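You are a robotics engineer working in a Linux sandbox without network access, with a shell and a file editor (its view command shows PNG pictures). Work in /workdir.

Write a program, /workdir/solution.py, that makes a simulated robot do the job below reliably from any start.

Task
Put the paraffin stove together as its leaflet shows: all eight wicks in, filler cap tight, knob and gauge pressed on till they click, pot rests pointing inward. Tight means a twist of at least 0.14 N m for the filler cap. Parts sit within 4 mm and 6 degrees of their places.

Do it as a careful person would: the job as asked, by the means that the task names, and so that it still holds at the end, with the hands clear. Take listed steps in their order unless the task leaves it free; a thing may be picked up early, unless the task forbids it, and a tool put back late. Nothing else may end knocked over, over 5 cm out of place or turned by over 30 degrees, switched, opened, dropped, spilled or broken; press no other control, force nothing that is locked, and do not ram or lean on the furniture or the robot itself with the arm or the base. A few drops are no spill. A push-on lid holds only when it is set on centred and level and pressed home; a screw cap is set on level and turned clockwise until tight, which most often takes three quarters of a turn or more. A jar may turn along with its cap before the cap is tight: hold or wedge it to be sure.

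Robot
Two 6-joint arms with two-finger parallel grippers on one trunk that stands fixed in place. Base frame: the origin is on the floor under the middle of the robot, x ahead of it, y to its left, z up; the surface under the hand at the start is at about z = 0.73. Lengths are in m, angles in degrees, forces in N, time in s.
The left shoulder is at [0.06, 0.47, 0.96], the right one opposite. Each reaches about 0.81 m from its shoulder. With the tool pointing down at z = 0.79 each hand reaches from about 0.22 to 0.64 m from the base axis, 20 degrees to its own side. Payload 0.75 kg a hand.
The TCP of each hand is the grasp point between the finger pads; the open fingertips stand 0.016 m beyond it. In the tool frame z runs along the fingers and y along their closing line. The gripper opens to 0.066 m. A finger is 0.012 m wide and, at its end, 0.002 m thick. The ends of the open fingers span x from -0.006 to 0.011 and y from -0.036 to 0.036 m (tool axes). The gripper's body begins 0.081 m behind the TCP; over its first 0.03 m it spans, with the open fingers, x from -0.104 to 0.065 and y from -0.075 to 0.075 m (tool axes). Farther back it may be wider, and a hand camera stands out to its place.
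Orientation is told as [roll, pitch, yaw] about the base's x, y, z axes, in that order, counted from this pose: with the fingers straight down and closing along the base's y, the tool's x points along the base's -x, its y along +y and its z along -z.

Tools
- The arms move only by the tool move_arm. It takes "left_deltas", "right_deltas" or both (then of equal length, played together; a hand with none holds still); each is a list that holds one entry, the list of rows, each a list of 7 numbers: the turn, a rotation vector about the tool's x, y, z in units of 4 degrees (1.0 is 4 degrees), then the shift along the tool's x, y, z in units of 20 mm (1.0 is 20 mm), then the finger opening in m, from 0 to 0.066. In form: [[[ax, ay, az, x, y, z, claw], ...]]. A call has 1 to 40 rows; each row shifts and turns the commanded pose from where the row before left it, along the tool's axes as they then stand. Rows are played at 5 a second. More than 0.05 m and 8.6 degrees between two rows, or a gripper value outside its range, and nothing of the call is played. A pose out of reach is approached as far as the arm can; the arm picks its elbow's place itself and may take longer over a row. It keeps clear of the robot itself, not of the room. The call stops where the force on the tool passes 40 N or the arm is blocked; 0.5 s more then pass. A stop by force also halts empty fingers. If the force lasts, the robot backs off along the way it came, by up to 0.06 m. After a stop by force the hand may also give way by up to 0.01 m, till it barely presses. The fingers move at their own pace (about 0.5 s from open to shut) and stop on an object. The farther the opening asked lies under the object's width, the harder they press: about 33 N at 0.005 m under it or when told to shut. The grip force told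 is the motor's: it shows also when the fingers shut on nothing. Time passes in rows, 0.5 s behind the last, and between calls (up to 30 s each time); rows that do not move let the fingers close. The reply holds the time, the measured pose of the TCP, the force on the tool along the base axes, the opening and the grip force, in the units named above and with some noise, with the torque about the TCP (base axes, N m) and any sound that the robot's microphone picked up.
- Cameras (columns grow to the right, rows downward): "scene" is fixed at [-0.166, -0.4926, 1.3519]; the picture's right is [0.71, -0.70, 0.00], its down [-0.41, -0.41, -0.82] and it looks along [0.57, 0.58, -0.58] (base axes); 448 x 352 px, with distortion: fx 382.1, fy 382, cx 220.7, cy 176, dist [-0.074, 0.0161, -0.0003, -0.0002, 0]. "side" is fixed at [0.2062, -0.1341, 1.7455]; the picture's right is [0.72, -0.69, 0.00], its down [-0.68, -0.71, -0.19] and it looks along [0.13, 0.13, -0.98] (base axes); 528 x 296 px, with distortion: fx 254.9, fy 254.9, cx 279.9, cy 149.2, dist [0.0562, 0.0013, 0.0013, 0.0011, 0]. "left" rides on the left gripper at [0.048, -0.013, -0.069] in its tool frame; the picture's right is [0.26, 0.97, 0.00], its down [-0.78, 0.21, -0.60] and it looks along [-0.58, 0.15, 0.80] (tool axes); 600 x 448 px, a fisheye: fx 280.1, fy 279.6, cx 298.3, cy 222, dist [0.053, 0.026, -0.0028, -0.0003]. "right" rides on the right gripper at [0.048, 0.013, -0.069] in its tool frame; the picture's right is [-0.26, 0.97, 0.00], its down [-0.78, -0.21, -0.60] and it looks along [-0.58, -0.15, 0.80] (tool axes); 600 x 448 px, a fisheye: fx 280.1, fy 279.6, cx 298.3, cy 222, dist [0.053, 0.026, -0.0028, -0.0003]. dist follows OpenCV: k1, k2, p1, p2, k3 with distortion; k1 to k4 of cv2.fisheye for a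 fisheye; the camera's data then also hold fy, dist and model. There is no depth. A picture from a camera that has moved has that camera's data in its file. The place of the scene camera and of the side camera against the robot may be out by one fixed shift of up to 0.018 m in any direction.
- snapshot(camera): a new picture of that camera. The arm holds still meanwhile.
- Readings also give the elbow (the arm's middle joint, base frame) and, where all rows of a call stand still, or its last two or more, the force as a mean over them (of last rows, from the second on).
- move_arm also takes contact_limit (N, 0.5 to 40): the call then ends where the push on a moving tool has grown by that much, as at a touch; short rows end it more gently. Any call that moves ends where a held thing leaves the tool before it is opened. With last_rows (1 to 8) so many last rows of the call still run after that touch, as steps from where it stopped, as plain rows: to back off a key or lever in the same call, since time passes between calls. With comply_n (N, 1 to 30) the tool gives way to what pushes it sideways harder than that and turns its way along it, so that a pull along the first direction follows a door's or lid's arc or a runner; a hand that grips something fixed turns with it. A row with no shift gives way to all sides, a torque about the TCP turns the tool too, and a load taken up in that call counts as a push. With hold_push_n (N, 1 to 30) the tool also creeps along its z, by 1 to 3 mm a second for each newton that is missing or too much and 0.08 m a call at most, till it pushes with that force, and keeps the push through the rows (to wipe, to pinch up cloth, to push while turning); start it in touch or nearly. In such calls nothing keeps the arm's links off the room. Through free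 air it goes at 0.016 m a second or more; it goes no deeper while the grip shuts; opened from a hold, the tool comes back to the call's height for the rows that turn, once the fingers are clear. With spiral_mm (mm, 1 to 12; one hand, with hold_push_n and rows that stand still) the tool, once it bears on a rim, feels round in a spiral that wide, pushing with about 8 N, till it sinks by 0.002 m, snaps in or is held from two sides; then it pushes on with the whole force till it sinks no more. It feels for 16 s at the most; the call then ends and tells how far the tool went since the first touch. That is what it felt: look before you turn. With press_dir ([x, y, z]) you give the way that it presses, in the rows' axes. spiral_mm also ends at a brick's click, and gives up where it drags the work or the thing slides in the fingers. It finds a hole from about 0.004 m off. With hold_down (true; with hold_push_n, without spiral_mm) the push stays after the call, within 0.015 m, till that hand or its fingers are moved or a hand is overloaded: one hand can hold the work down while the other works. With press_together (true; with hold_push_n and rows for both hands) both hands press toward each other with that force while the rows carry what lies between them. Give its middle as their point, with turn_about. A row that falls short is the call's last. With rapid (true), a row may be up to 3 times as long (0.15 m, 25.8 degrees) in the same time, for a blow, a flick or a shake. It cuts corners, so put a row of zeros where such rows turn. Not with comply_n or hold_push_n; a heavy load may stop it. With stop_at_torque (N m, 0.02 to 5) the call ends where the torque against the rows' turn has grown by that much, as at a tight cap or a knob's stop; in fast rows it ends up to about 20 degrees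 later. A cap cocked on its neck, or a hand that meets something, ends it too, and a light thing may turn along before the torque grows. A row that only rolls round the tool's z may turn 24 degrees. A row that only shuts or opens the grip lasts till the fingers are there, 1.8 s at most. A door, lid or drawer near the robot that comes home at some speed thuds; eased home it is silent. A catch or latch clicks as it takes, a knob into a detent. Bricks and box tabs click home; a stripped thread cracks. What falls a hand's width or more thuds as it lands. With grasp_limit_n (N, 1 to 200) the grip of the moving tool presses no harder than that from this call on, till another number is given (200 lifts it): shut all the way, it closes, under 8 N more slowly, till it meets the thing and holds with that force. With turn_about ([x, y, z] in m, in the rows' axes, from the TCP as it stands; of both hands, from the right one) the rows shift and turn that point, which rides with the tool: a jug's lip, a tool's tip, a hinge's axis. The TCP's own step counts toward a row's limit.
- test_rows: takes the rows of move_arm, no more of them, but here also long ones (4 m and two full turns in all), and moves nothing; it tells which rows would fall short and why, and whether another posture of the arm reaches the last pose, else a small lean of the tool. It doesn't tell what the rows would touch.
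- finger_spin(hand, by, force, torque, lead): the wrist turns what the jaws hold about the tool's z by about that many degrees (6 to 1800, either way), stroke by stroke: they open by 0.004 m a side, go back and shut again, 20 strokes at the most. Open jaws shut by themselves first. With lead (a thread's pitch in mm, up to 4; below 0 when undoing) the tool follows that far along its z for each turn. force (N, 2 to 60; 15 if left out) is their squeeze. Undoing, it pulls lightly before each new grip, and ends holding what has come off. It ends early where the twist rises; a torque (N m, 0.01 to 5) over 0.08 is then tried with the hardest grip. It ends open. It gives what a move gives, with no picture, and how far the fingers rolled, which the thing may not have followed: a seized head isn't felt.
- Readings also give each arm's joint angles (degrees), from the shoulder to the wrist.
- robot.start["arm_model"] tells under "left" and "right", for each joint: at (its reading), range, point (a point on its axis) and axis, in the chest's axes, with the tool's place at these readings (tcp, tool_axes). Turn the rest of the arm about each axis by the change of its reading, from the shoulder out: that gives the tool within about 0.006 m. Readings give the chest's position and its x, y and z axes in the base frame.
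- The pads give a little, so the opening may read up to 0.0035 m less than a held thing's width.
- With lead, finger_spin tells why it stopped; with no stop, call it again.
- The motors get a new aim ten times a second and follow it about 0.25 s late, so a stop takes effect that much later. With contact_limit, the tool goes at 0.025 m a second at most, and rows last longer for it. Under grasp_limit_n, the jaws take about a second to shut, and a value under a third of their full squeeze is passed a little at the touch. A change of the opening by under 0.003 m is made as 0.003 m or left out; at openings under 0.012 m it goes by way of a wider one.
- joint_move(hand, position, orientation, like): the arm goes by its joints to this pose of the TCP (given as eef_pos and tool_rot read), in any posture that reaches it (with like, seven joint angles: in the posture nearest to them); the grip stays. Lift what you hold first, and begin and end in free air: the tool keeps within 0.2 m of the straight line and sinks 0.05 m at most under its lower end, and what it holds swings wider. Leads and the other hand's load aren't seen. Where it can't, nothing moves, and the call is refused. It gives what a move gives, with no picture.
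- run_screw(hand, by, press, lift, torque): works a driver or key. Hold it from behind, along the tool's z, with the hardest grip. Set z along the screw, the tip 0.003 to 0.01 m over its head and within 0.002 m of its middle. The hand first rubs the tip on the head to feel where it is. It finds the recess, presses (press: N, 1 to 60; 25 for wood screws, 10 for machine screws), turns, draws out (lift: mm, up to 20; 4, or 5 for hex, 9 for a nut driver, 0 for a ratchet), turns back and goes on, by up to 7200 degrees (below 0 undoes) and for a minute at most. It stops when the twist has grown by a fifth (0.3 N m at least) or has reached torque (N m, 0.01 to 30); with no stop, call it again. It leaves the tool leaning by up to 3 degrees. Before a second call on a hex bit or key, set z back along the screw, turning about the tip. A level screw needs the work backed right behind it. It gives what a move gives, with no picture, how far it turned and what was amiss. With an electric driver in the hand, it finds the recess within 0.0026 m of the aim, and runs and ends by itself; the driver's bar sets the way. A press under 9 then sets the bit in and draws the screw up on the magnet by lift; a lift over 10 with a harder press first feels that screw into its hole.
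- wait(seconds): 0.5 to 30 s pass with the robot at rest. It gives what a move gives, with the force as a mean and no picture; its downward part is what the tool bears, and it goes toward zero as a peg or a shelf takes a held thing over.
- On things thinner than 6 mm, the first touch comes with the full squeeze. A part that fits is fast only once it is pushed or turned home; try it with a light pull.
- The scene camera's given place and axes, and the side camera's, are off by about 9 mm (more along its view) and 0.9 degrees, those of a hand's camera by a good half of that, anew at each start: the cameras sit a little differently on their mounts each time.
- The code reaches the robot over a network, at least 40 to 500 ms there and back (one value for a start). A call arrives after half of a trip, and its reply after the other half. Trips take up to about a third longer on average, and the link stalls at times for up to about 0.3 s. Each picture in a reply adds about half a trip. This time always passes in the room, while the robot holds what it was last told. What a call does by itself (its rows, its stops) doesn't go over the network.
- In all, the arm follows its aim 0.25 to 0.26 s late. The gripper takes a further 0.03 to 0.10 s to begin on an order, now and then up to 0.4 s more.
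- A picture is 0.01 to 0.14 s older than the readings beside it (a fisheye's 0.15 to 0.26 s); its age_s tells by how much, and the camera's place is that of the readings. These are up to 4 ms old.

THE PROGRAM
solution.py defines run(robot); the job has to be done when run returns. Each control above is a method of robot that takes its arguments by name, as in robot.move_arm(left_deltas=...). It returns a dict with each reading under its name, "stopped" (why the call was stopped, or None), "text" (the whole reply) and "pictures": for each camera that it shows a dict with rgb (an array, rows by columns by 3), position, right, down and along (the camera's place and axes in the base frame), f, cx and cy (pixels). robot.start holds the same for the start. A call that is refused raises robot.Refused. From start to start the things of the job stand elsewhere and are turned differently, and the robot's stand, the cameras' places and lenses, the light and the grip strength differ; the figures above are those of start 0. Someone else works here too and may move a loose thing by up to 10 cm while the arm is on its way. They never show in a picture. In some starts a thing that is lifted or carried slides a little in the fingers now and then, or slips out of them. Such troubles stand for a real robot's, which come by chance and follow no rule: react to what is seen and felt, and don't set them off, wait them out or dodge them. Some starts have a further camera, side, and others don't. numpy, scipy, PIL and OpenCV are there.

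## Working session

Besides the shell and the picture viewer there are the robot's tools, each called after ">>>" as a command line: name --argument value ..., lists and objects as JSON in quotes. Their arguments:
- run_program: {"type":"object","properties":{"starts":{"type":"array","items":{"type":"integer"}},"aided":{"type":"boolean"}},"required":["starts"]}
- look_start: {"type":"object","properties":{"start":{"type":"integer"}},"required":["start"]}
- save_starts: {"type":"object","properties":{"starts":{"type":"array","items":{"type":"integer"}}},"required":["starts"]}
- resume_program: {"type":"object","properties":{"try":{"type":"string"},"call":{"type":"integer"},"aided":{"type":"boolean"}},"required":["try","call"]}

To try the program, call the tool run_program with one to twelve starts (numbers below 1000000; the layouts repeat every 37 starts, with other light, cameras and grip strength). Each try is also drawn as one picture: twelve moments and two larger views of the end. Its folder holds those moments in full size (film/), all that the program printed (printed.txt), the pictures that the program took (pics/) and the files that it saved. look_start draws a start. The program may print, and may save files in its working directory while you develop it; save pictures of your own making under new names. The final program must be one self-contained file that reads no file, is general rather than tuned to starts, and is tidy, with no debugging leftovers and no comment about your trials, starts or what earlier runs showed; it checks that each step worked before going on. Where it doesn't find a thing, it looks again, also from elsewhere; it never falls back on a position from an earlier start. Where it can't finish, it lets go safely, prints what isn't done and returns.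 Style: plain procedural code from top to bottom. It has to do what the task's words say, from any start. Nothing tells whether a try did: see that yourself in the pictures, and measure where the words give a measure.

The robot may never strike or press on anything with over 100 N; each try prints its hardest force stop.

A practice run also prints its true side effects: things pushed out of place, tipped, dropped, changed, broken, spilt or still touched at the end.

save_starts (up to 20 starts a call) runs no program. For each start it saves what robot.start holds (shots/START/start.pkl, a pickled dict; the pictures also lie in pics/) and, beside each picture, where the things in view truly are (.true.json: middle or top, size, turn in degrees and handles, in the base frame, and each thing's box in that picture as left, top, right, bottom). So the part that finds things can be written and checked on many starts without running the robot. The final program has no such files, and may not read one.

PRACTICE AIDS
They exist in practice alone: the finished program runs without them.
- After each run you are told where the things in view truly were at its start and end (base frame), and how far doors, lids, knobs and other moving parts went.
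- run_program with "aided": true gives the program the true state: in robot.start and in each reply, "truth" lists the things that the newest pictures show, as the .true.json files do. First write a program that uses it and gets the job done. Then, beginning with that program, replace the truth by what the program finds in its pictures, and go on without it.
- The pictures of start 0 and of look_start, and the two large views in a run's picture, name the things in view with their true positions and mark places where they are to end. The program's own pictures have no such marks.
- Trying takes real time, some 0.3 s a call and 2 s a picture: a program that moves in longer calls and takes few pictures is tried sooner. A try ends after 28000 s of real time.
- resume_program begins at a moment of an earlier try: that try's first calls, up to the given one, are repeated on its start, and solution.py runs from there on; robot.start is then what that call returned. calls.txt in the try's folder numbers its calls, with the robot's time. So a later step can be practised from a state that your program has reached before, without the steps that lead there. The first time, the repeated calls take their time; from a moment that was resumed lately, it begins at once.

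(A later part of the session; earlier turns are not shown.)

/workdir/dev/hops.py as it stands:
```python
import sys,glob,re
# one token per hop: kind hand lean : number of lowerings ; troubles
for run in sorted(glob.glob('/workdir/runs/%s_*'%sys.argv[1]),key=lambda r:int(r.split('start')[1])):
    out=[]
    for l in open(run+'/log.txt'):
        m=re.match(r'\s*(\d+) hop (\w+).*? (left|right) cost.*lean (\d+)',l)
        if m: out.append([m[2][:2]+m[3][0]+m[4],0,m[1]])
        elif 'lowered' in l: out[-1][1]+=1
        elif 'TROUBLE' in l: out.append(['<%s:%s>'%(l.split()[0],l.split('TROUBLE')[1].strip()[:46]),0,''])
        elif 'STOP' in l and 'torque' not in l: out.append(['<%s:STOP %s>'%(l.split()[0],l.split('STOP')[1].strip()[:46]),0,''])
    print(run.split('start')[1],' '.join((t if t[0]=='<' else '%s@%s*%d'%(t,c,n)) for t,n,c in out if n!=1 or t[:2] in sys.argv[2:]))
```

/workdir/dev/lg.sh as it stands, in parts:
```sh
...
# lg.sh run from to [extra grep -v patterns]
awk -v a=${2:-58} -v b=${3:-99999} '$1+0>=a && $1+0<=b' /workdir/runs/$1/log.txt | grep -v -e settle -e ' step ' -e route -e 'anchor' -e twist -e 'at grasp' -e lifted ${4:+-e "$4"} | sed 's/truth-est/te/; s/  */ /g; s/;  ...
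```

>>> run_program --starts '[9,13,25,26,27,29,30,33,35,36,2,5]' --aided true

```text
start 9: the program ran to its end; ended at 786 s after 413 calls; force stops 0; side effects: ps rest1 is still touched; picture: runs/042_start9/film.png
truly, at the start (base frame, m): stove tank middle [0.585, -0.1, 0.78], turned -91.0 degrees; stove wick middle [0.402, -0.149, 0.767], turned 1.0 degrees; stove wick middle [0.438, -0.148, 0.767], turned 1.0 degrees; stove wick middle [0.403, -0.185, 0.767], turned 1.0 degrees; stove wick middle [0.439, -0.184, 0.767], turned 1.0 degrees; stove wick middle [0.403, -0.221, 0.767], turned 1.0 degrees; stove wick middle [0.439, -0.22, 0.767], turned 1.0 degrees; stove wick middle [0.404, -0.257, 0.767], turned 1.0 degrees; stove wick middle [0.44, -0.256, 0.767], turned 1.0 degrees; inner sleeve middle [0.37, 0.174, 0.767], turned -5.0 degrees; outer sleeve middle [0.481, 0.124, 0.764], turned 69.0 degrees; heat shield middle [0.633, 0.122, 0.774], turned 21.0 degrees; flame spreader middle [0.367, 0.021, 0.743], turned -103.0 degrees; pot rest middle [0.514, -0.279, 0.819], turned -98.0 degrees; pot rest middle [0.556, -0.284, 0.819], turned -98.0 degrees; pot rest middle [0.597, -0.29, 0.819], turned -98.0 degrees
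truly, at the end (base frame, m): stove tank middle [0.395, 0.026, 0.78], turned -99.0 degrees; stove wick middle [0.402, -0.149, 0.767], turned 1.0 degrees; stove wick middle [0.438, -0.148, 0.767], turned 1.0 degrees; stove wick middle [0.403, -0.185, 0.767], turned 1.0 degrees; stove wick middle [0.439, -0.184, 0.767], turned 1.0 degrees; stove wick middle [0.403, -0.221, 0.767], turned 1.0 degrees; stove wick middle [0.439, -0.22, 0.767], turned 1.0 degrees; stove wick middle [0.404, -0.257, 0.767], turned 1.0 degrees; stove wick middle [0.44, -0.256, 0.767], turned 1.0 degrees; inner sleeve middle [0.37, 0.174, 0.767], turned -5.0 degrees; outer sleeve middle [0.345, 0.292, 0.764], turned 69.0 degrees; heat shield middle [0.394, 0.027, 0.866], turned -2.0 degrees; flame spreader middle [0.324, -0.299, 0.743], turned -58.0 degrees; pot rest middle [0.404, 0.086, 0.86], turned 81.0 degrees; pot rest middle [0.458, 0.011, 1.05], turned -17.0 degrees; pot rest middle [0.595, -0.292, 0.819], turned -97.0 degrees
Gave up: the right hand does not get at the pot rest's place.
While clearing the hands: the right hand does not get at the pot rest's place.
While clearing the hands: the right hand does not get at the pot rest's place.
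While clearing the hands: the right hand does not get at the pot rest's place.
Not fitted: cap, gauge, knob, inner sleeve, outer sleeve, flame spreader, wick, wick, wick, wick, wick, wick, wick, wick, pot rest, pot rest, pot rest.
calls 413 clock 785.5 cpu 44

start 13: the program ran to its end; ended at 1528 s after 720 calls; force stops 0; side effects: none; picture: runs/042_start13/film.png
truly, at the start (base frame, m): stove tank middle [0.507, 0.043, 0.78], turned 180.0 degrees; stove wick middle [0.303, -0.141, 0.767], turned 18.0 degrees; stove wick middle [0.337, -0.13, 0.767], turned 18.0 degrees; stove wick middle [0.314, -0.175, 0.767], turned 18.0 degrees; stove wick middle [0.348, -0.164, 0.767], turned 18.0 degrees; stove wick middle [0.325, -0.209, 0.767], turned 18.0 degrees; stove wick middle [0.359, -0.198, 0.767], turned 18.0 degrees; stove wick middle [0.336, -0.244, 0.767], turned 18.0 degrees; stove wick middle [0.37, -0.233, 0.767], turned 18.0 degrees; inner sleeve middle [0.331, 0.282, 0.767], turned 14.0 degrees; outer sleeve middle [0.43, 0.255, 0.764], turned 0.0 degrees; heat shield middle [0.573, 0.247, 0.774], turned 117.0 degrees; flame spreader middle [0.329, 0.2, 0.743], turned -81.0 degrees; pot rest middle [0.487, -0.153, 0.819], turned -99.0 degrees; pot rest middle [0.528, -0.16, 0.819], turned -99.0 degrees; pot rest middle [0.57, -0.166, 0.819], turned -99.0 degrees
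truly, at the end (base frame, m): stove tank middle [0.394, 0.042, 0.78], turned -174.0 degrees; stove wick middle [0.303, -0.141, 0.767], turned 18.0 degrees; stove wick middle [0.337, -0.13, 0.767], turned 18.0 degrees; stove wick middle [0.314, -0.175, 0.767], turned 18.0 degrees; stove wick middle [0.348, -0.164, 0.767], turned 18.0 degrees; stove wick middle [0.325, -0.209, 0.767], turned 18.0 degrees; stove wick middle [0.359, -0.198, 0.767], turned 18.0 degrees; stove wick middle [0.336, -0.244, 0.767], turned 18.0 degrees; stove wick middle [0.37, -0.233, 0.767], turned 18.0 degrees; inner sleeve middle [0.331, 0.282, 0.767], turned 14.0 degrees; outer sleeve middle [0.43, 0.255, 0.764], turned 0.0 degrees; heat shield middle [0.395, 0.042, 0.866], turned 62.0 degrees; flame spreader middle [0.329, 0.2, 0.743], turned -81.0 degrees; pot rest middle [0.388, 0.102, 0.86], turned 96.0 degrees; pot rest middle [0.454, 0.048, 0.859], turned 6.0 degrees; pot rest middle [0.334, 0.036, 0.859], turned -174.0 degrees
Not fitted: cap, gauge, knob, inner sleeve, outer sleeve, flame spreader, wick, wick, wick, wick, wick, wick, wick, wick.
calls 720 clock 1527.8 cpu 72

start 25: the program ran to its end; ended at 1007 s after 482 calls; force stops 0; side effects: ps rest1 is still touched; picture: runs/042_start25/film.png
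truly, at the start (base frame, m): stove tank middle [0.544, 0.005, 0.78], turned -93.0 degrees; stove wick middle [0.275, -0.137, 0.767], turned 17.0 degrees; stove wick middle [0.309, -0.126, 0.767], turned 17.0 degrees; stove wick middle [0.285, -0.171, 0.767], turned 17.0 degrees; stove wick middle [0.32, -0.161, 0.767], turned 17.0 degrees; stove wick middle [0.296, -0.206, 0.767], turned 17.0 degrees; stove wick middle [0.33, -0.195, 0.767], turned 17.0 degrees; stove wick middle [0.306, -0.24, 0.767], turned 17.0 degrees; stove wick middle [0.341, -0.23, 0.767], turned 17.0 degrees; inner sleeve middle [0.382, 0.076, 0.767], turned -12.0 degrees; outer sleeve middle [0.408, 0.274, 0.764], turned 141.0 degrees; heat shield middle [0.59, 0.285, 0.774], turned 130.0 degrees; flame spreader middle [0.261, 0.071, 0.743], turned -5.0 degrees; pot rest middle [0.536, -0.215, 0.819], turned -90.0 degrees; pot rest middle [0.578, -0.215, 0.819], turned -90.0 degrees; pot rest middle [0.62, -0.215, 0.819], turned -90.0 degrees
truly, at the end (base frame, m): stove tank middle [0.362, 0.032, 0.78], turned -87.0 degrees; stove wick middle [0.275, -0.137, 0.767], turned 17.0 degrees; stove wick middle [0.309, -0.126, 0.767], turned 17.0 degrees; stove wick middle [0.285, -0.171, 0.767], turned 17.0 degrees; stove wick middle [0.32, -0.161, 0.767], turned 17.0 degrees; stove wick middle [0.296, -0.206, 0.767], turned 17.0 degrees; stove wick middle [0.33, -0.195, 0.767], turned 17.0 degrees; stove wick middle [0.306, -0.24, 0.767], turned 17.0 degrees; stove wick middle [0.341, -0.23, 0.767], turned 17.0 degrees; inner sleeve middle [0.299, 0.332, 0.767], turned 19.0 degrees; outer sleeve middle [0.408, 0.274, 0.764], turned 141.0 degrees; heat shield middle [0.361, 0.033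, 0.866], turned 73.0 degrees; flame spreader middle [0.261, 0.232, 0.743], turned 10.0 degrees; pot rest middle [0.358, 0.092, 0.86], turned 92.0 degrees; pot rest middle [0.423, 0.04, 1.021], turned -1.0 degrees; pot rest middle [0.6, -0.211, 0.819], turned -97.0 degrees
Gave up: the right hand does not get at the pot rest's place.
While clearing the hands: the right hand does not get at the pot rest's place.
While clearing the hands: the right hand does not get at the pot rest's place.
While clearing the hands: the right hand does not get at the pot rest's place.
Not fitted: cap, gauge, knob, inner sleeve, outer sleeve, flame spreader, wick, wick, wick, wick, wick, wick, wick, wick, pot rest, pot rest, pot rest.
calls 482 clock 1006.4 cpu 53

start 26: the program ran to its end; ended at 1351 s after 677 calls; force stops 0; side effects: none; picture: runs/042_start26/film.png
truly, at the start (base frame, m): stove tank middle [0.556, 0.037, 0.78], turned -92.0 degrees; stove wick middle [0.377, -0.037, 0.767], turned -26.0 degrees; stove wick middle [0.409, -0.053, 0.767], turned -26.0 degrees; stove wick middle [0.361, -0.07, 0.767], turned -26.0 degrees; stove wick middle [0.394, -0.085, 0.767], turned -26.0 degrees; stove wick middle [0.346, -0.102, 0.767], turned -26.0 degrees; stove wick middle [0.378, -0.118, 0.767], turned -26.0 degrees; stove wick middle [0.33, -0.135, 0.767], turned -26.0 degrees; stove wick middle [0.362, -0.15, 0.767], turned -26.0 degrees; inner sleeve middle [0.338, 0.198, 0.767], turned 104.0 degrees; outer sleeve middle [0.445, 0.264, 0.764], turned 178.0 degrees; heat shield middle [0.616, 0.249, 0.774], turned 104.0 degrees; flame spreader middle [0.363, 0.07, 0.743], turned 1.0 degrees; pot rest middle [0.572, -0.143, 0.819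], turned -103.0 degrees; pot rest middle [0.613, -0.153, 0.819], turned -103.0 degrees; pot rest middle [0.654, -0.162, 0.819], turned -103.0 degrees
truly, at the end (base frame, m): stove tank middle [0.407, 0.111, 0.78], turned -90.0 degrees; stove wick middle [0.377, -0.037, 0.767], turned -26.0 degrees; stove wick middle [0.409, -0.053, 0.767], turned -26.0 degrees; stove wick middle [0.361, -0.07, 0.767], turned -26.0 degrees; stove wick middle [0.394, -0.085, 0.767], turned -26.0 degrees; stove wick middle [0.346, -0.102, 0.767], turned -26.0 degrees; stove wick middle [0.378, -0.118, 0.767], turned -26.0 degrees; stove wick middle [0.33, -0.135, 0.767], turned -26.0 degrees; stove wick middle [0.362, -0.15, 0.767], turned -26.0 degrees; inner sleeve middle [0.432, 0.438, 0.767], turned 149.0 degrees; outer sleeve middle [0.384, 0.338, 0.764], turned 177.0 degrees; heat shield middle [0.406, 0.112, 0.866], turned 30.0 degrees; flame spreader middle [0.449, -0.23, 0.743], turned 16.0 degrees; pot rest middle [0.347, 0.111, 0.859], turned -180.0 degrees; pot rest middle [0.407, 0.172, 0.859], turned 90.0 degrees; pot rest middle [0.468, 0.111, 0.86], turned 1.0 degrees
Not fitted: cap, gauge, knob, inner sleeve, outer sleeve, flame spreader, wick, wick, wick, wick, wick, wick, wick, wick.
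calls 677 clock 1351.3 cpu 69

start 27: the program ran to its end; ended at 951 s after 453 calls; force stops 0; side effects: none; picture: runs/042_start27/film.png
truly, at the start (base frame, m): stove tank middle [0.583, 0.04, 0.78], turned 73.0 degrees; stove wick middle [0.364, -0.114, 0.767], turned 3.0 degrees; stove wick middle [0.4, -0.112, 0.767], turned 3.0 degrees; stove wick middle [0.366, -0.15, 0.767], turned 3.0 degrees; stove wick middle [0.402, -0.148, 0.767], turned 3.0 degrees; stove wick middle [0.368, -0.186, 0.767], turned 3.0 degrees; stove wick middle [0.404, -0.184, 0.767], turned 3.0 degrees; stove wick middle [0.37, -0.222, 0.767], turned 3.0 degrees; stove wick middle [0.406, -0.22, 0.767], turned 3.0 degrees; inner sleeve middle [0.406, 0.05, 0.767], turned 178.0 degrees; outer sleeve middle [0.431, 0.237, 0.764], turned -5.0 degrees; heat shield middle [0.62, 0.25, 0.774], turned 0.0 degrees; flame spreader middle [0.314, 0.094, 0.743], turned -83.0 degrees; pot rest middle [0.506, -0.171, 0.819], turned -112.0 degrees; pot rest middle [0.545, -0.187, 0.819], turned -112.0 degrees; pot rest middle [0.583, -0.203, 0.819], turned -112.0 degrees
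truly, at the end (base frame, m): stove tank middle [0.384, 0.058, 0.78], turned 88.0 degrees; stove wick middle [0.364, -0.114, 0.767], turned 3.0 degrees; stove wick middle [0.4, -0.112, 0.767], turned 3.0 degrees; stove wick middle [0.366, -0.15, 0.767], turned 3.0 degrees; stove wick middle [0.402, -0.148, 0.767], turned 3.0 degrees; stove wick middle [0.368, -0.186, 0.767], turned 3.0 degrees; stove wick middle [0.404, -0.184, 0.767], turned 3.0 degrees; stove wick middle [0.37, -0.222, 0.767], turned 3.0 degrees; stove wick middle [0.406, -0.22, 0.767], turned 3.0 degrees; inner sleeve middle [0.505, 0.33, 0.767], turned -152.0 degrees; outer sleeve middle [0.431, 0.237, 0.764], turned -5.0 degrees; heat shield middle [0.384, 0.058, 0.866], turned -62.0 degrees; flame spreader middle [0.315, 0.28, 0.743], turned -52.0 degrees; pot rest middle [0.386, 0.118, 0.859], turned 88.0 degrees; pot rest middle [0.445, 0.057, 0.86], turned -2.0 degrees; pot rest middle [0.324, 0.06, 0.86], turned 178.0 degrees
Not fitted: cap, gauge, knob, inner sleeve, outer sleeve, flame spreader, wick, wick, wick, wick, wick, wick, wick, wick.
calls 453 clock 951.0 cpu 47

start 29: the program ran to its end; ended at 1895 s after 1064 calls; force stops 0; side effects: none; picture: runs/042_start29/film.png
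truly, at the start (base frame, m): stove tank middle [0.543, 0.155, 0.78], turned -97.0 degrees; stove wick middle [0.357, -0.054, 0.767], turned -7.0 degrees; stove wick middle [0.393, -0.058, 0.767], turned -7.0 degrees; stove wick middle [0.353, -0.09, 0.767], turned -7.0 degrees; stove wick middle [0.389, -0.094, 0.767], turned -7.0 degrees; stove wick middle [0.349, -0.126, 0.767], turned -7.0 degrees; stove wick middle [0.385, -0.13, 0.767], turned -7.0 degrees; stove wick middle [0.345, -0.161, 0.767], turned -7.0 degrees; stove wick middle [0.381, -0.165, 0.767], turned -7.0 degrees; inner sleeve middle [0.295, 0.368, 0.767], turned -10.0 degrees; outer sleeve middle [0.439, 0.345, 0.764], turned -18.0 degrees; heat shield middle [0.606, 0.355, 0.774], turned 3.0 degrees; flame spreader middle [0.335, 0.268, 0.743], turned -178.0 degrees; pot rest middle [0.495, -0.103, 0.819], turned -83.0 degrees; pot rest middle [0.536, -0.098, 0.819], turned -83.0 degrees; pot rest middle [0.578, -0.093, 0.819], turned -83.0 degrees
truly, at the end (base frame, m): stove tank middle [0.341, 0.105, 0.78], turned -76.0 degrees; stove wick middle [0.357, -0.054, 0.767], turned -7.0 degrees; stove wick middle [0.391, -0.06, 0.767], turned -15.0 degrees; stove wick middle [0.353, -0.09, 0.767], turned -7.0 degrees; stove wick middle [0.389, -0.094, 0.767], turned -7.0 degrees; stove wick middle [0.349, -0.126, 0.767], turned -7.0 degrees; stove wick middle [0.385, -0.13, 0.767], turned -7.0 degrees; stove wick middle [0.345, -0.161, 0.767], turned -7.0 degrees; stove wick middle [0.381, -0.165, 0.767], turned -7.0 degrees; inner sleeve middle [0.295, 0.368, 0.767], turned -10.0 degrees; outer sleeve middle [0.439, 0.345, 0.764], turned -18.0 degrees; heat shield middle [0.341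, 0.105, 0.866], turned -27.0 degrees; flame spreader middle [0.335, 0.268, 0.743], turned -178.0 degrees; pot rest middle [0.327, 0.164, 0.86], turned 105.0 degrees; pot rest middle [0.4, 0.121, 0.86], turned 10.0 degrees; pot rest middle [0.355, 0.046, 0.86], turned -74.0 degrees
Gave up: the pot rest is not where it was.
Not fitted: cap, gauge, knob, inner sleeve, outer sleeve, flame spreader, wick, wick, wick, wick, wick, wick, wick, wick, pot rest.
calls 1064 clock 1894.9 cpu 66

start 30: the program ran to its end; ended at 1450 s after 672 calls; force stops 0; side effects: none; picture: runs/042_start30/film.png
truly, at the start (base frame, m): stove tank middle [0.578, 0.058, 0.78], turned -78.0 degrees; stove wick middle [0.366, -0.082, 0.767], turned 2.0 degrees; stove wick middle [0.402, -0.081, 0.767], turned 2.0 degrees; stove wick middle [0.367, -0.118, 0.767], turned 2.0 degrees; stove wick middle [0.403, -0.117, 0.767], turned 2.0 degrees; stove wick middle [0.368, -0.154, 0.767], turned 2.0 degrees; stove wick middle [0.404, -0.153, 0.767], turned 2.0 degrees; stove wick middle [0.369, -0.19, 0.767], turned 2.0 degrees; stove wick middle [0.405, -0.189, 0.767], turned 2.0 degrees; inner sleeve middle [0.377, 0.332, 0.767], turned 0.0 degrees; outer sleeve middle [0.47, 0.279, 0.764], turned -83.0 degrees; heat shield middle [0.649, 0.301, 0.774], turned -34.0 degrees; flame spreader middle [0.367, 0.212, 0.743], turned -87.0 degrees; pot rest middle [0.533, -0.138, 0.819], turned -94.0 degrees; pot rest middle [0.575, -0.141, 0.819], turned -94.0 degrees; pot rest middle [0.617, -0.144, 0.819], turned -94.0 degrees
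truly, at the end (base frame, m): stove tank middle [0.381, 0.071, 0.78], turned -75.0 degrees; stove wick middle [0.366, -0.082, 0.767], turned 2.0 degrees; stove wick middle [0.402, -0.081, 0.767], turned 2.0 degrees; stove wick middle [0.367, -0.118, 0.767], turned 2.0 degrees; stove wick middle [0.403, -0.117, 0.767], turned 2.0 degrees; stove wick middle [0.368, -0.154, 0.767], turned 2.0 degrees; stove wick middle [0.404, -0.153, 0.767], turned 2.0 degrees; stove wick middle [0.369, -0.19, 0.767], turned 2.0 degrees; stove wick middle [0.405, -0.189, 0.767], turned 2.0 degrees; inner sleeve middle [0.377, 0.332, 0.767], turned 0.0 degrees; outer sleeve middle [0.47, 0.279, 0.764], turned -83.0 degrees; heat shield middle [0.381, 0.071, 0.866], turned -4.0 degrees; flame spreader middle [0.457, 0.405, 0.743], turned -57.0 degrees; pot rest middle [0.439, 0.087, 0.859], turned 15.0 degrees; pot rest middle [0.366, 0.129, 0.859], turned 105.0 degrees; pot rest middle [0.396, 0.013, 0.86], turned -75.0 degrees
Not fitted: cap, gauge, knob, inner sleeve, outer sleeve, flame spreader, wick, wick, wick, wick, wick, wick, wick, wick.
calls 672 clock 1449.9 cpu 58

start 33: the program ran to its end; ended at 1100 s after 553 calls; force stops 0; side effects: none; picture: runs/042_start33/film.png
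truly, at the start (base frame, m): stove tank middle [0.618, 0.186, 0.78], turned 96.0 degrees; stove wick middle [0.408, 0.006, 0.767], turned -8.0 degrees; stove wick middle [0.443, 0.001, 0.767], turned -8.0 degrees; stove wick middle [0.403, -0.029, 0.767], turned -8.0 degrees; stove wick middle [0.438, -0.035, 0.767], turned -8.0 degrees; stove wick middle [0.398, -0.065, 0.767], turned -8.0 degrees; stove wick middle [0.433, -0.07, 0.767], turned -8.0 degrees; stove wick middle [0.392, -0.101, 0.767], turned -8.0 degrees; stove wick middle [0.428, -0.106, 0.767], turned -8.0 degrees; inner sleeve middle [0.32, 0.412, 0.767], turned 152.0 degrees; outer sleeve middle [0.439, 0.398, 0.764], turned 39.0 degrees; heat shield middle [0.637, 0.386, 0.774], turned -5.0 degrees; flame spreader middle [0.435, 0.199, 0.743], turned -47.0 degrees; pot rest middle [0.506, -0.064, 0.819], turned -91.0 degrees; pot rest middle [0.548, -0.064, 0.819], turned -91.0 degrees; pot rest middle [0.59, -0.064, 0.819], turned -91.0 degrees
truly, at the end (base frame, m): stove tank middle [0.386, 0.154, 0.78], turned 103.0 degrees; stove wick middle [0.408, 0.006, 0.767], turned -8.0 degrees; stove wick middle [0.443, 0.001, 0.767], turned -8.0 degrees; stove wick middle [0.403, -0.029, 0.767], turned -8.0 degrees; stove wick middle [0.438, -0.035, 0.767], turned -8.0 degrees; stove wick middle [0.398, -0.065, 0.767], turned -8.0 degrees; stove wick middle [0.433, -0.07, 0.767], turned -8.0 degrees; stove wick middle [0.392, -0.101, 0.767], turned -8.0 degrees; stove wick middle [0.428, -0.106, 0.767], turned -8.0 degrees; inner sleeve middle [0.32, 0.412, 0.767], turned 152.0 degrees; outer sleeve middle [0.439, 0.398, 0.764], turned 39.0 degrees; heat shield middle [0.385, 0.155,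 0.866], turned -83.0 degrees; flame spreader middle [0.534, 0.48, 0.743], turned -17.0 degrees; pot rest middle [0.373, 0.225, 0.849], turned 103.0 degrees; pot rest middle [0.548, -0.065, 0.819], turned -90.0 degrees; pot rest middle [0.59, -0.065, 0.819], turned -90.0 degrees
Gave up: the pot rest is not where it was.
Not fitted: cap, gauge, knob, inner sleeve, outer sleeve, flame spreader, wick, wick, wick, wick, wick, wick, wick, wick, pot rest, pot rest, pot rest, pot rest.
calls 553 clock 1100.2 cpu 63

start 35: the program ran to its end; ended at 820 s after 430 calls; force stops 0; side effects: none; picture: runs/042_start35/film.png
truly, at the start (base frame, m): stove tank middle [0.531, -0.021, 0.78], turned -104.0 degrees; stove wick middle [0.274, -0.175, 0.767], turned 15.0 degrees; stove wick middle [0.309, -0.165, 0.767], turned 15.0 degrees; stove wick middle [0.284, -0.209, 0.767], turned 15.0 degrees; stove wick middle [0.319, -0.2, 0.767], turned 15.0 degrees; stove wick middle [0.293, -0.244, 0.767], turned 15.0 degrees; stove wick middle [0.328, -0.234, 0.767], turned 15.0 degrees; stove wick middle [0.303, -0.279, 0.767], turned 15.0 degrees; stove wick middle [0.338, -0.269, 0.767], turned 15.0 degrees; inner sleeve middle [0.355, 0.238, 0.767], turned 156.0 degrees; outer sleeve middle [0.452, 0.177, 0.764], turned 85.0 degrees; heat shield middle [0.611, 0.201, 0.774], turned -32.0 degrees; flame spreader middle [0.29, -0.076, 0.743], turned 163.0 degrees; pot rest middle [0.452, -0.247, 0.819], turned -76.0 degrees; pot rest middle [0.493, -0.237, 0.819], turned -76.0 degrees; pot rest middle [0.534, -0.226, 0.819], turned -76.0 degrees
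truly, at the end (base frame, m): stove tank middle [0.369, 0.034, 0.78], turned -98.0 degrees; stove wick middle [0.274, -0.175, 0.767], turned 15.0 degrees; stove wick middle [0.309, -0.165, 0.767], turned 15.0 degrees; stove wick middle [0.284, -0.209, 0.767], turned 15.0 degrees; stove wick middle [0.319, -0.2, 0.767], turned 15.0 degrees; stove wick middle [0.293, -0.244, 0.767], turned 15.0 degrees; stove wick middle [0.328, -0.234, 0.767], turned 15.0 degrees; stove wick middle [0.303, -0.279, 0.767], turned 15.0 degrees; stove wick middle [0.338, -0.269, 0.767], turned 15.0 degrees; inner sleeve middle [0.355, 0.238, 0.767], turned 156.0 degrees; outer sleeve middle [0.452, 0.177, 0.764], turned 85.0 degrees; heat shield middle [0.37, 0.035, 0.866], turned -25.0 degrees; flame spreader middle [0.436, 0.308, 0.743], turned -107.0 degrees; pot rest middle [0.429, 0.026, 0.86], turned -8.0 degrees; pot rest middle [0.378, 0.094, 0.86], turned 82.0 degrees; pot rest middle [0.31, 0.042, 0.859], turned 172.0 degrees
Not fitted: cap, gauge, knob, inner sleeve, outer sleeve, flame spreader, wick, wick, wick, wick, wick, wick, wick, wick.
calls 430 clock 820.4 cpu 47

start 36: the program ran to its end; ended at 1222 s after 600 calls; force stops 0; side effects: none; picture: runs/042_start36/film.png
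truly, at the start (base frame, m): stove tank middle [0.517, 0.1, 0.78], turned -77.0 degrees; stove wick middle [0.358, -0.098, 0.767], turned 2.0 degrees; stove wick middle [0.394, -0.097, 0.767], turned 2.0 degrees; stove wick middle [0.359, -0.134, 0.767], turned 2.0 degrees; stove wick middle [0.395, -0.133, 0.767], turned 2.0 degrees; stove wick middle [0.36, -0.17, 0.767], turned 2.0 degrees; stove wick middle [0.396, -0.169, 0.767], turned 2.0 degrees; stove wick middle [0.361, -0.206, 0.767], turned 2.0 degrees; stove wick middle [0.397, -0.205, 0.767], turned 2.0 degrees; inner sleeve middle [0.292, 0.348, 0.767], turned -64.0 degrees; outer sleeve middle [0.42, 0.317, 0.764], turned 7.0 degrees; heat shield middle [0.563, 0.365, 0.774], turned 76.0 degrees; flame spreader middle [0.312, 0.223, 0.743], turned 117.0 degrees; pot rest middle [0.49, -0.137, 0.819], turned -72.0 degrees; pot rest middle [0.53, -0.124, 0.819], turned -72.0 degrees; pot rest middle [0.57, -0.111, 0.819], turned -72.0 degrees
truly, at the end (base frame, m): stove tank middle [0.37, 0.058, 0.78], turned -67.0 degrees; stove wick middle [0.358, -0.098, 0.767], turned 2.0 degrees; stove wick middle [0.394, -0.097, 0.767], turned 2.0 degrees; stove wick middle [0.359, -0.134, 0.767], turned 2.0 degrees; stove wick middle [0.395, -0.133, 0.767], turned 2.0 degrees; stove wick middle [0.36, -0.17, 0.767], turned 2.0 degrees; stove wick middle [0.396, -0.169, 0.767], turned 2.0 degrees; stove wick middle [0.361, -0.206, 0.767], turned 2.0 degrees; stove wick middle [0.397, -0.205, 0.767], turned 2.0 degrees; inner sleeve middle [0.292, 0.348, 0.767], turned -64.0 degrees; outer sleeve middle [0.42, 0.317, 0.764], turned 7.0 degrees; heat shield middle [0.369, 0.058, 0.866], turned 24.0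 degrees; flame spreader middle [0.312, 0.223, 0.743], turned 117.0 degrees; pot rest middle [0.425, 0.081, 0.859], turned 23.0 degrees; pot rest middle [0.346, 0.113, 0.859], turned 113.0 degrees; pot rest middle [0.314, 0.035, 0.86], turned -157.0 degrees
Not fitted: cap, gauge, knob, inner sleeve, outer sleeve, flame spreader, wick, wick, wick, wick, wick, wick, wick, wick.
calls 600 clock 1221.6 cpu 51

start 2: the program ran to its end; ended at 971 s after 430 calls; force stops 0; side effects: none; picture: runs/042_start2/film.png
truly, at the start (base frame, m): stove tank middle [0.564, 0.057, 0.78], turned 91.0 degrees; stove wick middle [0.356, -0.105, 0.767], turned -1.0 degrees; stove wick middle [0.392, -0.105, 0.767], turned -1.0 degrees; stove wick middle [0.355, -0.141, 0.767], turned -1.0 degrees; stove wick middle [0.391, -0.141, 0.767], turned -1.0 degrees; stove wick middle [0.355, -0.177, 0.767], turned -1.0 degrees; stove wick middle [0.391, -0.177, 0.767], turned -1.0 degrees; stove wick middle [0.354, -0.213, 0.767], turned -1.0 degrees; stove wick middle [0.39, -0.213, 0.767], turned -1.0 degrees; inner sleeve middle [0.389, 0.293, 0.767], turned -1.0 degrees; outer sleeve middle [0.492, 0.262, 0.764], turned 5.0 degrees; heat shield middle [0.64, 0.242, 0.774], turned 5.0 degrees; flame spreader middle [0.387, 0.192, 0.743], turned 132.0 degrees; pot rest middle [0.522, -0.23, 0.819], turned -88.0 degrees; pot rest middle [0.564, -0.229, 0.819], turned -88.0 degrees; pot rest middle [0.606, -0.227, 0.819], turned -88.0 degrees
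truly, at the end (base frame, m): stove tank middle [0.397, 0.045, 0.78], turned 98.0 degrees; stove wick middle [0.356, -0.105, 0.767], turned -1.0 degrees; stove wick middle [0.392, -0.105, 0.767], turned -1.0 degrees; stove wick middle [0.355, -0.141, 0.767], turned -1.0 degrees; stove wick middle [0.391, -0.141, 0.767], turned -1.0 degrees; stove wick middle [0.355, -0.177, 0.767], turned -1.0 degrees; stove wick middle [0.391, -0.177, 0.767], turned -1.0 degrees; stove wick middle [0.354, -0.213, 0.767], turned -1.0 degrees; stove wick middle [0.39, -0.213, 0.767], turned -1.0 degrees; inner sleeve middle [0.389, 0.293, 0.767], turned -1.0 degrees; outer sleeve middle [0.49, 0.208, 0.764], turned 6.0 degrees; heat shield middle [0.397, 0.045, 0.866], turned -63.0 degrees; flame spreader middle [0.542, 0.374, 0.743], turned 162.0 degrees; pot rest middle [0.458, 0.056, 0.86], turned 4.0 degrees; pot rest middle [0.388, 0.104, 0.859], turned 98.0 degrees; pot rest middle [0.337, 0.036, 0.86], turned -171.0 degrees
Not fitted: cap, gauge, knob, inner sleeve, outer sleeve, flame spreader, wick, wick, wick, wick, wick, wick, wick, wick.
calls 430 clock 970.5 cpu 45

start 5: the program ran to its end; ended at 977 s after 478 calls; force stops 0; side effects: none; picture: runs/042_start5/film.png
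truly, at the start (base frame, m): stove tank middle [0.557, 0.057, 0.78], turned 93.0 degrees; stove wick middle [0.347, -0.064, 0.767], turned -14.0 degrees; stove wick middle [0.382, -0.073, 0.767], turned -14.0 degrees; stove wick middle [0.338, -0.099, 0.767], turned -14.0 degrees; stove wick middle [0.373, -0.108, 0.767], turned -14.0 degrees; stove wick middle [0.329, -0.134, 0.767], turned -14.0 degrees; stove wick middle [0.364, -0.143, 0.767], turned -14.0 degrees; stove wick middle [0.321, -0.169, 0.767], turned -14.0 degrees; stove wick middle [0.356, -0.178, 0.767], turned -14.0 degrees; inner sleeve middle [0.383, 0.016, 0.767], turned -31.0 degrees; outer sleeve middle [0.372, 0.243, 0.764], turned 104.0 degrees; heat shield middle [0.604, 0.305, 0.774], turned 75.0 degrees; flame spreader middle [0.268, 0.252, 0.743], turned -82.0 degrees; pot rest middle [0.468, -0.13, 0.819], turned -113.0 degrees; pot rest middle [0.507, -0.147, 0.819], turned -113.0 degrees; pot rest middle [0.545, -0.163, 0.819], turned -113.0 degrees
truly, at the end (base frame, m): stove tank middle [0.33, 0.082, 0.78], turned 96.0 degrees; stove wick middle [0.347, -0.064, 0.767], turned -14.0 degrees; stove wick middle [0.382, -0.073, 0.767], turned -14.0 degrees; stove wick middle [0.338, -0.099, 0.767], turned -14.0 degrees; stove wick middle [0.373, -0.108, 0.767], turned -14.0 degrees; stove wick middle [0.329, -0.134, 0.767], turned -14.0 degrees; stove wick middle [0.364, -0.143, 0.767], turned -14.0 degrees; stove wick middle [0.321, -0.169, 0.767], turned -14.0 degrees; stove wick middle [0.356, -0.178, 0.767], turned -14.0 degrees; inner sleeve middle [0.269, 0.359, 0.767], turned 31.0 degrees; outer sleeve middle [0.378, 0.309, 0.764], turned 119.0 degrees; heat shield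 middle [0.33, 0.082, 0.866], turned 52.0 degrees; flame spreader middle [0.268, 0.252, 0.743], turned -82.0 degrees; pot rest middle [0.323, 0.142, 0.859], turned 96.0 degrees; pot rest middle [0.391, 0.09, 0.86], turned 6.0 degrees; pot rest middle [0.271, 0.075, 0.86], turned -174.0 degrees
Not fitted: cap, gauge, knob, inner sleeve, outer sleeve, flame spreader, wick, wick, wick, wick, wick, wick, wick, wick.
calls 478 clock 977.2 cpu 48
```

```bash
cd /workdir; python3 dev/hops.py 042 po; grep -h "load pot" runs/042_*/log.txt | sed 's/truth-est/te/; s/  */ /g' | cut -c1-110 | head -80
```

```text
2 por52@154*1 por20@208*1 pol0@272*1 por30@323*1 por52@372*1
5 por30@184*1 pol0@250*1 por52@304*1 por30@355*1 por20@421*1
9 por40@206*1 por52@275*5 <391:the pot rest does not go in> <395:the right hand does not get at the pot rest's > <398:the right hand does not get at the pot rest's > <401:the right hand does not get at the pot rest's > <404:the right hand does not get at the pot rest's >
13 por20@129*1 pol0@195*1 por52@246*0 <268:the tank is not where it was> por60@354*0 por10@464*1 pol30@528*1 por20@596*1 por52@662*1
25 por10@169*0 <182:STOP stopped in row 6 (right hand): the held thing > <183:the right arm was stopped: stopped in row 6 (r> por20@217*1 pol0@263*1 por52@316*0 <323:the pot rest is not where it was> por60@355*5 <463:the pot rest does not go in> <467:the right hand does not get at the pot rest's > <470:the right hand does not get at the pot rest's > <473:the right hand does not get at the pot rest's >
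26 por30@186*1 pol10@253*2 por40@321*1 pol10@372*1 por68@425*0 por50@518*1 pol20@566*1 por52@619*1
27 por30@171*1 pol0@232*1 por52@282*1 por30@340*1 por30@394*1
29 por30@160*1 pol0@225*1 por60@278*1 por50@326*1 por52@380*37 por30@852*0 <858:the pot rest is not where it was> <890:no hand can take the pot rest to its place> pol0@940*0 <947:the pot rest is not where it was> pol10@995*0 <1002:the pot rest is not where it was> pol20@1050*0 <1057:the pot rest is not where it was>
30 por20@152*1 pol20@221*1 por30@278*1 pol0@328*1 por50@379*0 <386:the pot rest is not where it was> por40@418*0 <424:the pot rest is not where it was> por52@474*1 por52@525*2 por20@581*2
33 por50@171*1 pol0@219*10 <342:the pot rest is not seen in its seat> pol0@374*0 <381:the pot rest is not where it was> pol10@429*0 <436:the pot rest is not where it was> pol10@484*0 <491:the pot rest is not where it was> pol20@539*0 <546:the pot rest is not where it was>
35 fll10@57*0 <59:the flame spreader is not where it was> por40@193*1 por40@261*1 por20@312*1 por10@371*1
36 por10@139*3 pol10@261*1 por20@323*1 pol0@375*1 por52@426*1 por20@484*1 por52@532*2
 151 load pot rest 0.65/180 [-0.2 -1.1 -1.9 0.5 -0.5 1.8] te [-0.6 2.5 -3. ] tilt 1
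 217 load pot rest 0.79/186 [-0. 0.3 -1. 0.5 0.2 3.1] te [ 0.3 2.7 -2.2] tilt 0
 268 load pot rest 0.75/122 [-0.9 0.2 3.4 0. 0.2 -6.6] te [-1.6 4.6 7. ] tilt 1
 281 load pot rest 0.71/147 [ 0.6 -0.2 -2.2 0.2 0.5 6.4] te [0.7 1.1 1.7] tilt 1
 375 load pot rest 0.82/92 [-1.2 -0.1 1.9 0.3 -0.8 -0.1] te [-1.9 4.1 1.5] tilt 1
 388 load pot rest 0.76/172 [ 0.4 0.1 -1.2 -0.1 0. -0. ] te [0.5 1.4 1.6] tilt 1
 485 load pot rest 0.73/198 [ 0. 0.4 -2.5 -1.3 0.3 -4.6] te [-2.1 2.8 4.9] tilt 1
 550 load pot rest 0.67/146 [-0.6 0.7 -1. -3.4 -1.4 -0.3] te [-1.5 1.1 1.7] tilt 1
 618 load pot rest 0.63/171 [-0.2 -1.1 -2.3 0.7 -0.2 -2. ] te [-0.6 2.7 1.8] tilt 1
 684 load pot rest 0.85/110 [ 0.113 0.585 0.396 -0.87 0.772 0.331] te [ 54. 67.1 -49.6] tilt 2
 176 load pot rest 0.64/107 [ 2.8 0.2 7.2 -0.4 -2. -5.4] te [ 2.6 1.2 -10.9] tilt 3
 229 load pot rest 0.76/195 [-0.3 -1. -0.6 1.8 -0.4 -1.1] te [ 3.4 -0. 0.4] tilt 1
 294 load pot rest 0.72/199 [ 0.2 -0.3 -0.4 1.5 0.7 1.7] te [ 4.3 0.6 -0.2] tilt 0
 346 load pot rest 0.73/198 [-0.5 -0.6 -2.3 0.5 -1. 0.2] te [3.4 0.2 1.1] tilt 1
 393 load pot rest 0.86/109 [ 1.1 0.2 -0. -0.1 2. -0.5] te [-65.5 49.9 -48.8] tilt 1
 238 load pot rest 0.77/196 [-0.5 -0.2 0.7 0.3 -1.2 1.2] te [ 4.3 1.8 -0.3] tilt 1
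 285 load pot rest 0.80/173 [ 0.2 -0.2 3.4 -0.2 -0.1 0.3] te [4. 2.9 1.4] tilt 0
 376 load pot rest 0.83/105 [-0.3 0. 6.1 0.2 -0.2 0.4] te [4.1 4.7 1.2] tilt 0
 419 load pot rest 0.60/85 [ -1.6 0.5 0.2 -1.1 -3.4 -11.4] te [ 4.4 5.1 10. ] tilt 1
 443 load pot rest 0.55/96 [ -0.7 0.3 0.8 -0.8 -1.7 -13.1] te [ 4.1 4.9 19.4] tilt 0
 208 load pot rest 0.67/184 [ 0.6 -0.3 0.5 -0.4 1.2 1.3] te [-7. -5.6 0.6] tilt 0
 275 load pot rest 0.59/143 [ 0.8 -0.6 0.5 0.6 1.4 -0.6] te [-7.1 -5.4 1.3] tilt 0
 343 load pot rest 0.82/203 [ 0.3 -0.3 0.5 0.6 0.7 1.6] te [-7. -5.1 0.6] tilt 1
 395 load pot rest 0.58/146 [-0. 0.6 -0.7 -1.9 -0.5 -1.3] te [-6.6 -6.1 3. ] tilt 0
 448 load pot rest 0.90/94 [ 0.2 -0.2 3.4 0.5 0.5 -0.8] te [-6.8 -3.2 1.2] tilt 1
 461 load pot rest 0.73/153 [ 0.2 0.5 -1.8 -1. 0.6 -0.1] te [-8.3 -5.9 1.2] tilt 0
 539 load pot rest 0.73/172 [ 0.3 -0.4 -0.5 1.8 0.7 0.9] te [-7.3 -4.5 0.3] tilt 1
 588 load pot rest 0.76/166 [ 0.315 -0.089 -0.359 0.867 0.877 0.871] te [-7. -6.3 1. ] tilt 0
 642 load pot rest 0.81/141 [ 0.254 0.248 0.175 -0.441 -0.093 -0.186] te [ 52.4 56.2 -49.7] tilt 1
 193 load pot rest 0.82/207 [-0.4 -0.8 -0.4 1.7 -1. 0.3] te [-4.9 -2. 0. ] tilt 1
 254 load pot rest 0.81/202 [-0.7 -0.1 -0.3 1. -1.4 0.4] te [-4.5 -2.4 0.2] tilt 0
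 304 load pot rest 0.71/125 [ -0.2 -0.1 0.8 0.3 0.1 -11. ] te [-4.5 -2. 12.2] tilt 0
 361 load pot rest 0.76/192 [-0.214 -0.086 -0.093 -0.598 -0.605 0.556] te [-4.6 -0.6 0.1] tilt 1
 416 load pot rest 0.68/169 [-0.134 -0.546 -0.244 0.969 -0.607 0.277] te [ 58.2 58.8 -48.2] tilt 2
 182 load pot rest 0.72/190 [-0.3 -0. -0.2 0.8 -1. -4.9] te [2.8 1.3 0.9] tilt 0
 247 load pot rest 0.72/190 [-0.8 -0.2 0.2 0.3 -2.1 0.4] te [3.2 2.3 0.7] tilt 1
 300 load pot rest 0.86/108 [ 0.8 0.2 4.9 -0.5 3.8 0.2] te [1.9 6. 0.8] tilt 1
 348 load pot rest 0.65/168 [ 1.7 -1.1 -4.1 1.7 2.7 0.3] te [ 1.5 2.9 -0.4] tilt 1
 402 load pot rest 0.77/161 [ 2. 0. -2.5 -0.5 3.3 -0.8] te [ 2.7 3.7 -2.5] tilt 1
 436 load pot rest 0.65/130 [-0.8 -0.3 -3.4 0.5 -1.3 0.5] te [1.9 2.9 0.9] tilt 1
 577 load pot rest 0.77/141 [-2.1 -0.1 -5.4 -0.1 -4.2 0.4] te [0.1 2.8 1.3] tilt 3
 174 load pot rest 0.79/231 [ 0.3 -0. 0.3 1. 0.3 -0.5] te [ 0.2 -2.7 1.5] tilt 0
 244 load pot rest 0.57/139 [ 0.1 0.6 -0. -0.8 0.5 -2.1] te [-0.1 -3.1 2.6] tilt 1
 301 load pot rest 0.70/183 [ 0.2 0.1 -1.4 -0.9 0.6 -3. ] te [ 0.2 -1.5 1.8] tilt 1
 350 load pot rest 0.77/167 [-0.3 0.4 0.9 1.2 0. 0.9] te [-0.9 -2.4 0.4] tilt 0
 495 load pot rest 0.77/109 [ 0.6 -0.2 1.2 0.4 0.5 -3.1] te [ 0.8 -2.1 3.9] tilt 0
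 546 load pot rest 0.68/147 [ 1.3 0.1 -0.1 -0.2 1.7 1.9] te [-135.2 154.5 -1. ] tilt 1
 602 load pot rest 0.64/181 [ 0.4 -0.3 0.4 -0.6 1. 2.1] te [ 45.6 71.2 -48.9] tilt 1
 193 load pot rest 0.72/146 [ 0. -0.5 0. 1.1 0.2 -0.2] te [-8. -2.5 -0.2] tilt 1
 242 load pot rest 0.69/164 [-3.4 -0.1 0.6 1.2 -8.7 3.4] te [-4.1 0.8 -1.5] tilt 1
 268 load pot rest 0.71/166 [-0. 0.3 -0.2 -0.7 -0. 2.3] te [-3.5 0.6 -2.1] tilt 3
 215 load pot rest 0.73/153 [-0.1 -0.4 -0.9 1.1 -0.4 0.9] te [3.1 1.1 0.7] tilt 0
 283 load pot rest 0.76/142 [ 0.6 -0.6 -0.2 2.4 0.8 0.4] te [3.1 2.6 1.3] tilt 1
 333 load pot rest 0.82/206 [-0.5 -0.6 -0.4 1.8 -1.1 -2.8] te [2.8 1.5 0.7] tilt 1
 393 load pot rest 0.75/207 [ 0.3 0. -2. -1.1 0.9 -1.2] te [-48.2 72.3 -50.2] tilt 2
 161 load pot rest 0.70/198 [-0.3 -0.9 -0.3 2.4 -1.1 -0. ] te [-1.4 -0.2 1.4] tilt 1
 219 load pot rest 0.74/184 [-0.1 -1.4 0.7 2.5 -0. -2.9] te [-1.6 -0.2 1.1] tilt 1
 284 load pot rest 0.75/186 [-0.3 0.7 0.3 0.2 -0.1 1.1] te [-1.3 0.3 -0.6] tilt 0
 345 load pot rest 0.65/191 [-0.1 -0.9 -0.7 2.3 -0.8 0.4] te [-3.2 -0. 1.1] tilt 1
 397 load pot rest 0.80/183 [ 0. 0.6 1.6 -2.2 -0.5 -1.2] te [-1.6 -0. 2.2] tilt 1
 451 load pot rest 0.93/117 [ 0.415 0.023 -0.219 -0.308 -0.828 -0.041] te [-2.7 0.3 0.6] tilt 0
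 505 load pot rest 0.67/173 [-0. -0.4 0.3 0.8 -0.4 -2.7] te [-2.6 -0. 0.8] tilt 0
 555 load pot rest 0.79/97 [ 1.5 -0.1 -0.1 -0.1 2.7 0.3] te [ 30.7 80.7 -50.1] tilt 1
 206 load pot rest 0.69/175 [-0.4 0.2 -0.5 0.5 -1. 0.1] te [-5.9 -2.4 0.7] tilt 0
 272 load pot rest 0.70/196 [-0.3 -0.4 -0.5 1.2 -0.6 0.8] te [-4.3 -2.6 1.7] tilt 0
 327 load pot rest 0.64/113 [ -0. -0.1 3.4 0.4 0.6 -12.4] te [-5.4 -2.8 13.5] tilt 0
 376 load pot rest 0.63/159 [-0.047 0.069 -0.22 0.47 -0.154 -0.457] te [-6.4 -2.4 0.5] tilt 0
 442 load pot rest 0.73/185 [ 0.187 -0.489 0.024 0.608 0.445 0.824] te [ 49.9 67.3 -50.3] tilt 2
 229 load pot rest 0.79/141 [-0.7 -0.2 -0. 0.3 -1.8 -1.9] te [-4.1 2.4 0.6] tilt 1
 296 load pot rest 0.78/113 [-0. 0.1 4.9 -0.3 -1.4 -2.3] te [-3.8 3.3 1.9] tilt 1
 348 load pot rest 0.68/112 [ -2.5 0.2 2.1 -0.3 -5.6 -10.5] te [-3.3 3.3 9.5] tilt 2
 373 load pot rest 0.59/111 [ 0.3 -0.2 0.8 0.4 0.6 -12.5] te [-3.4 4.9 19.9] tilt 1
```

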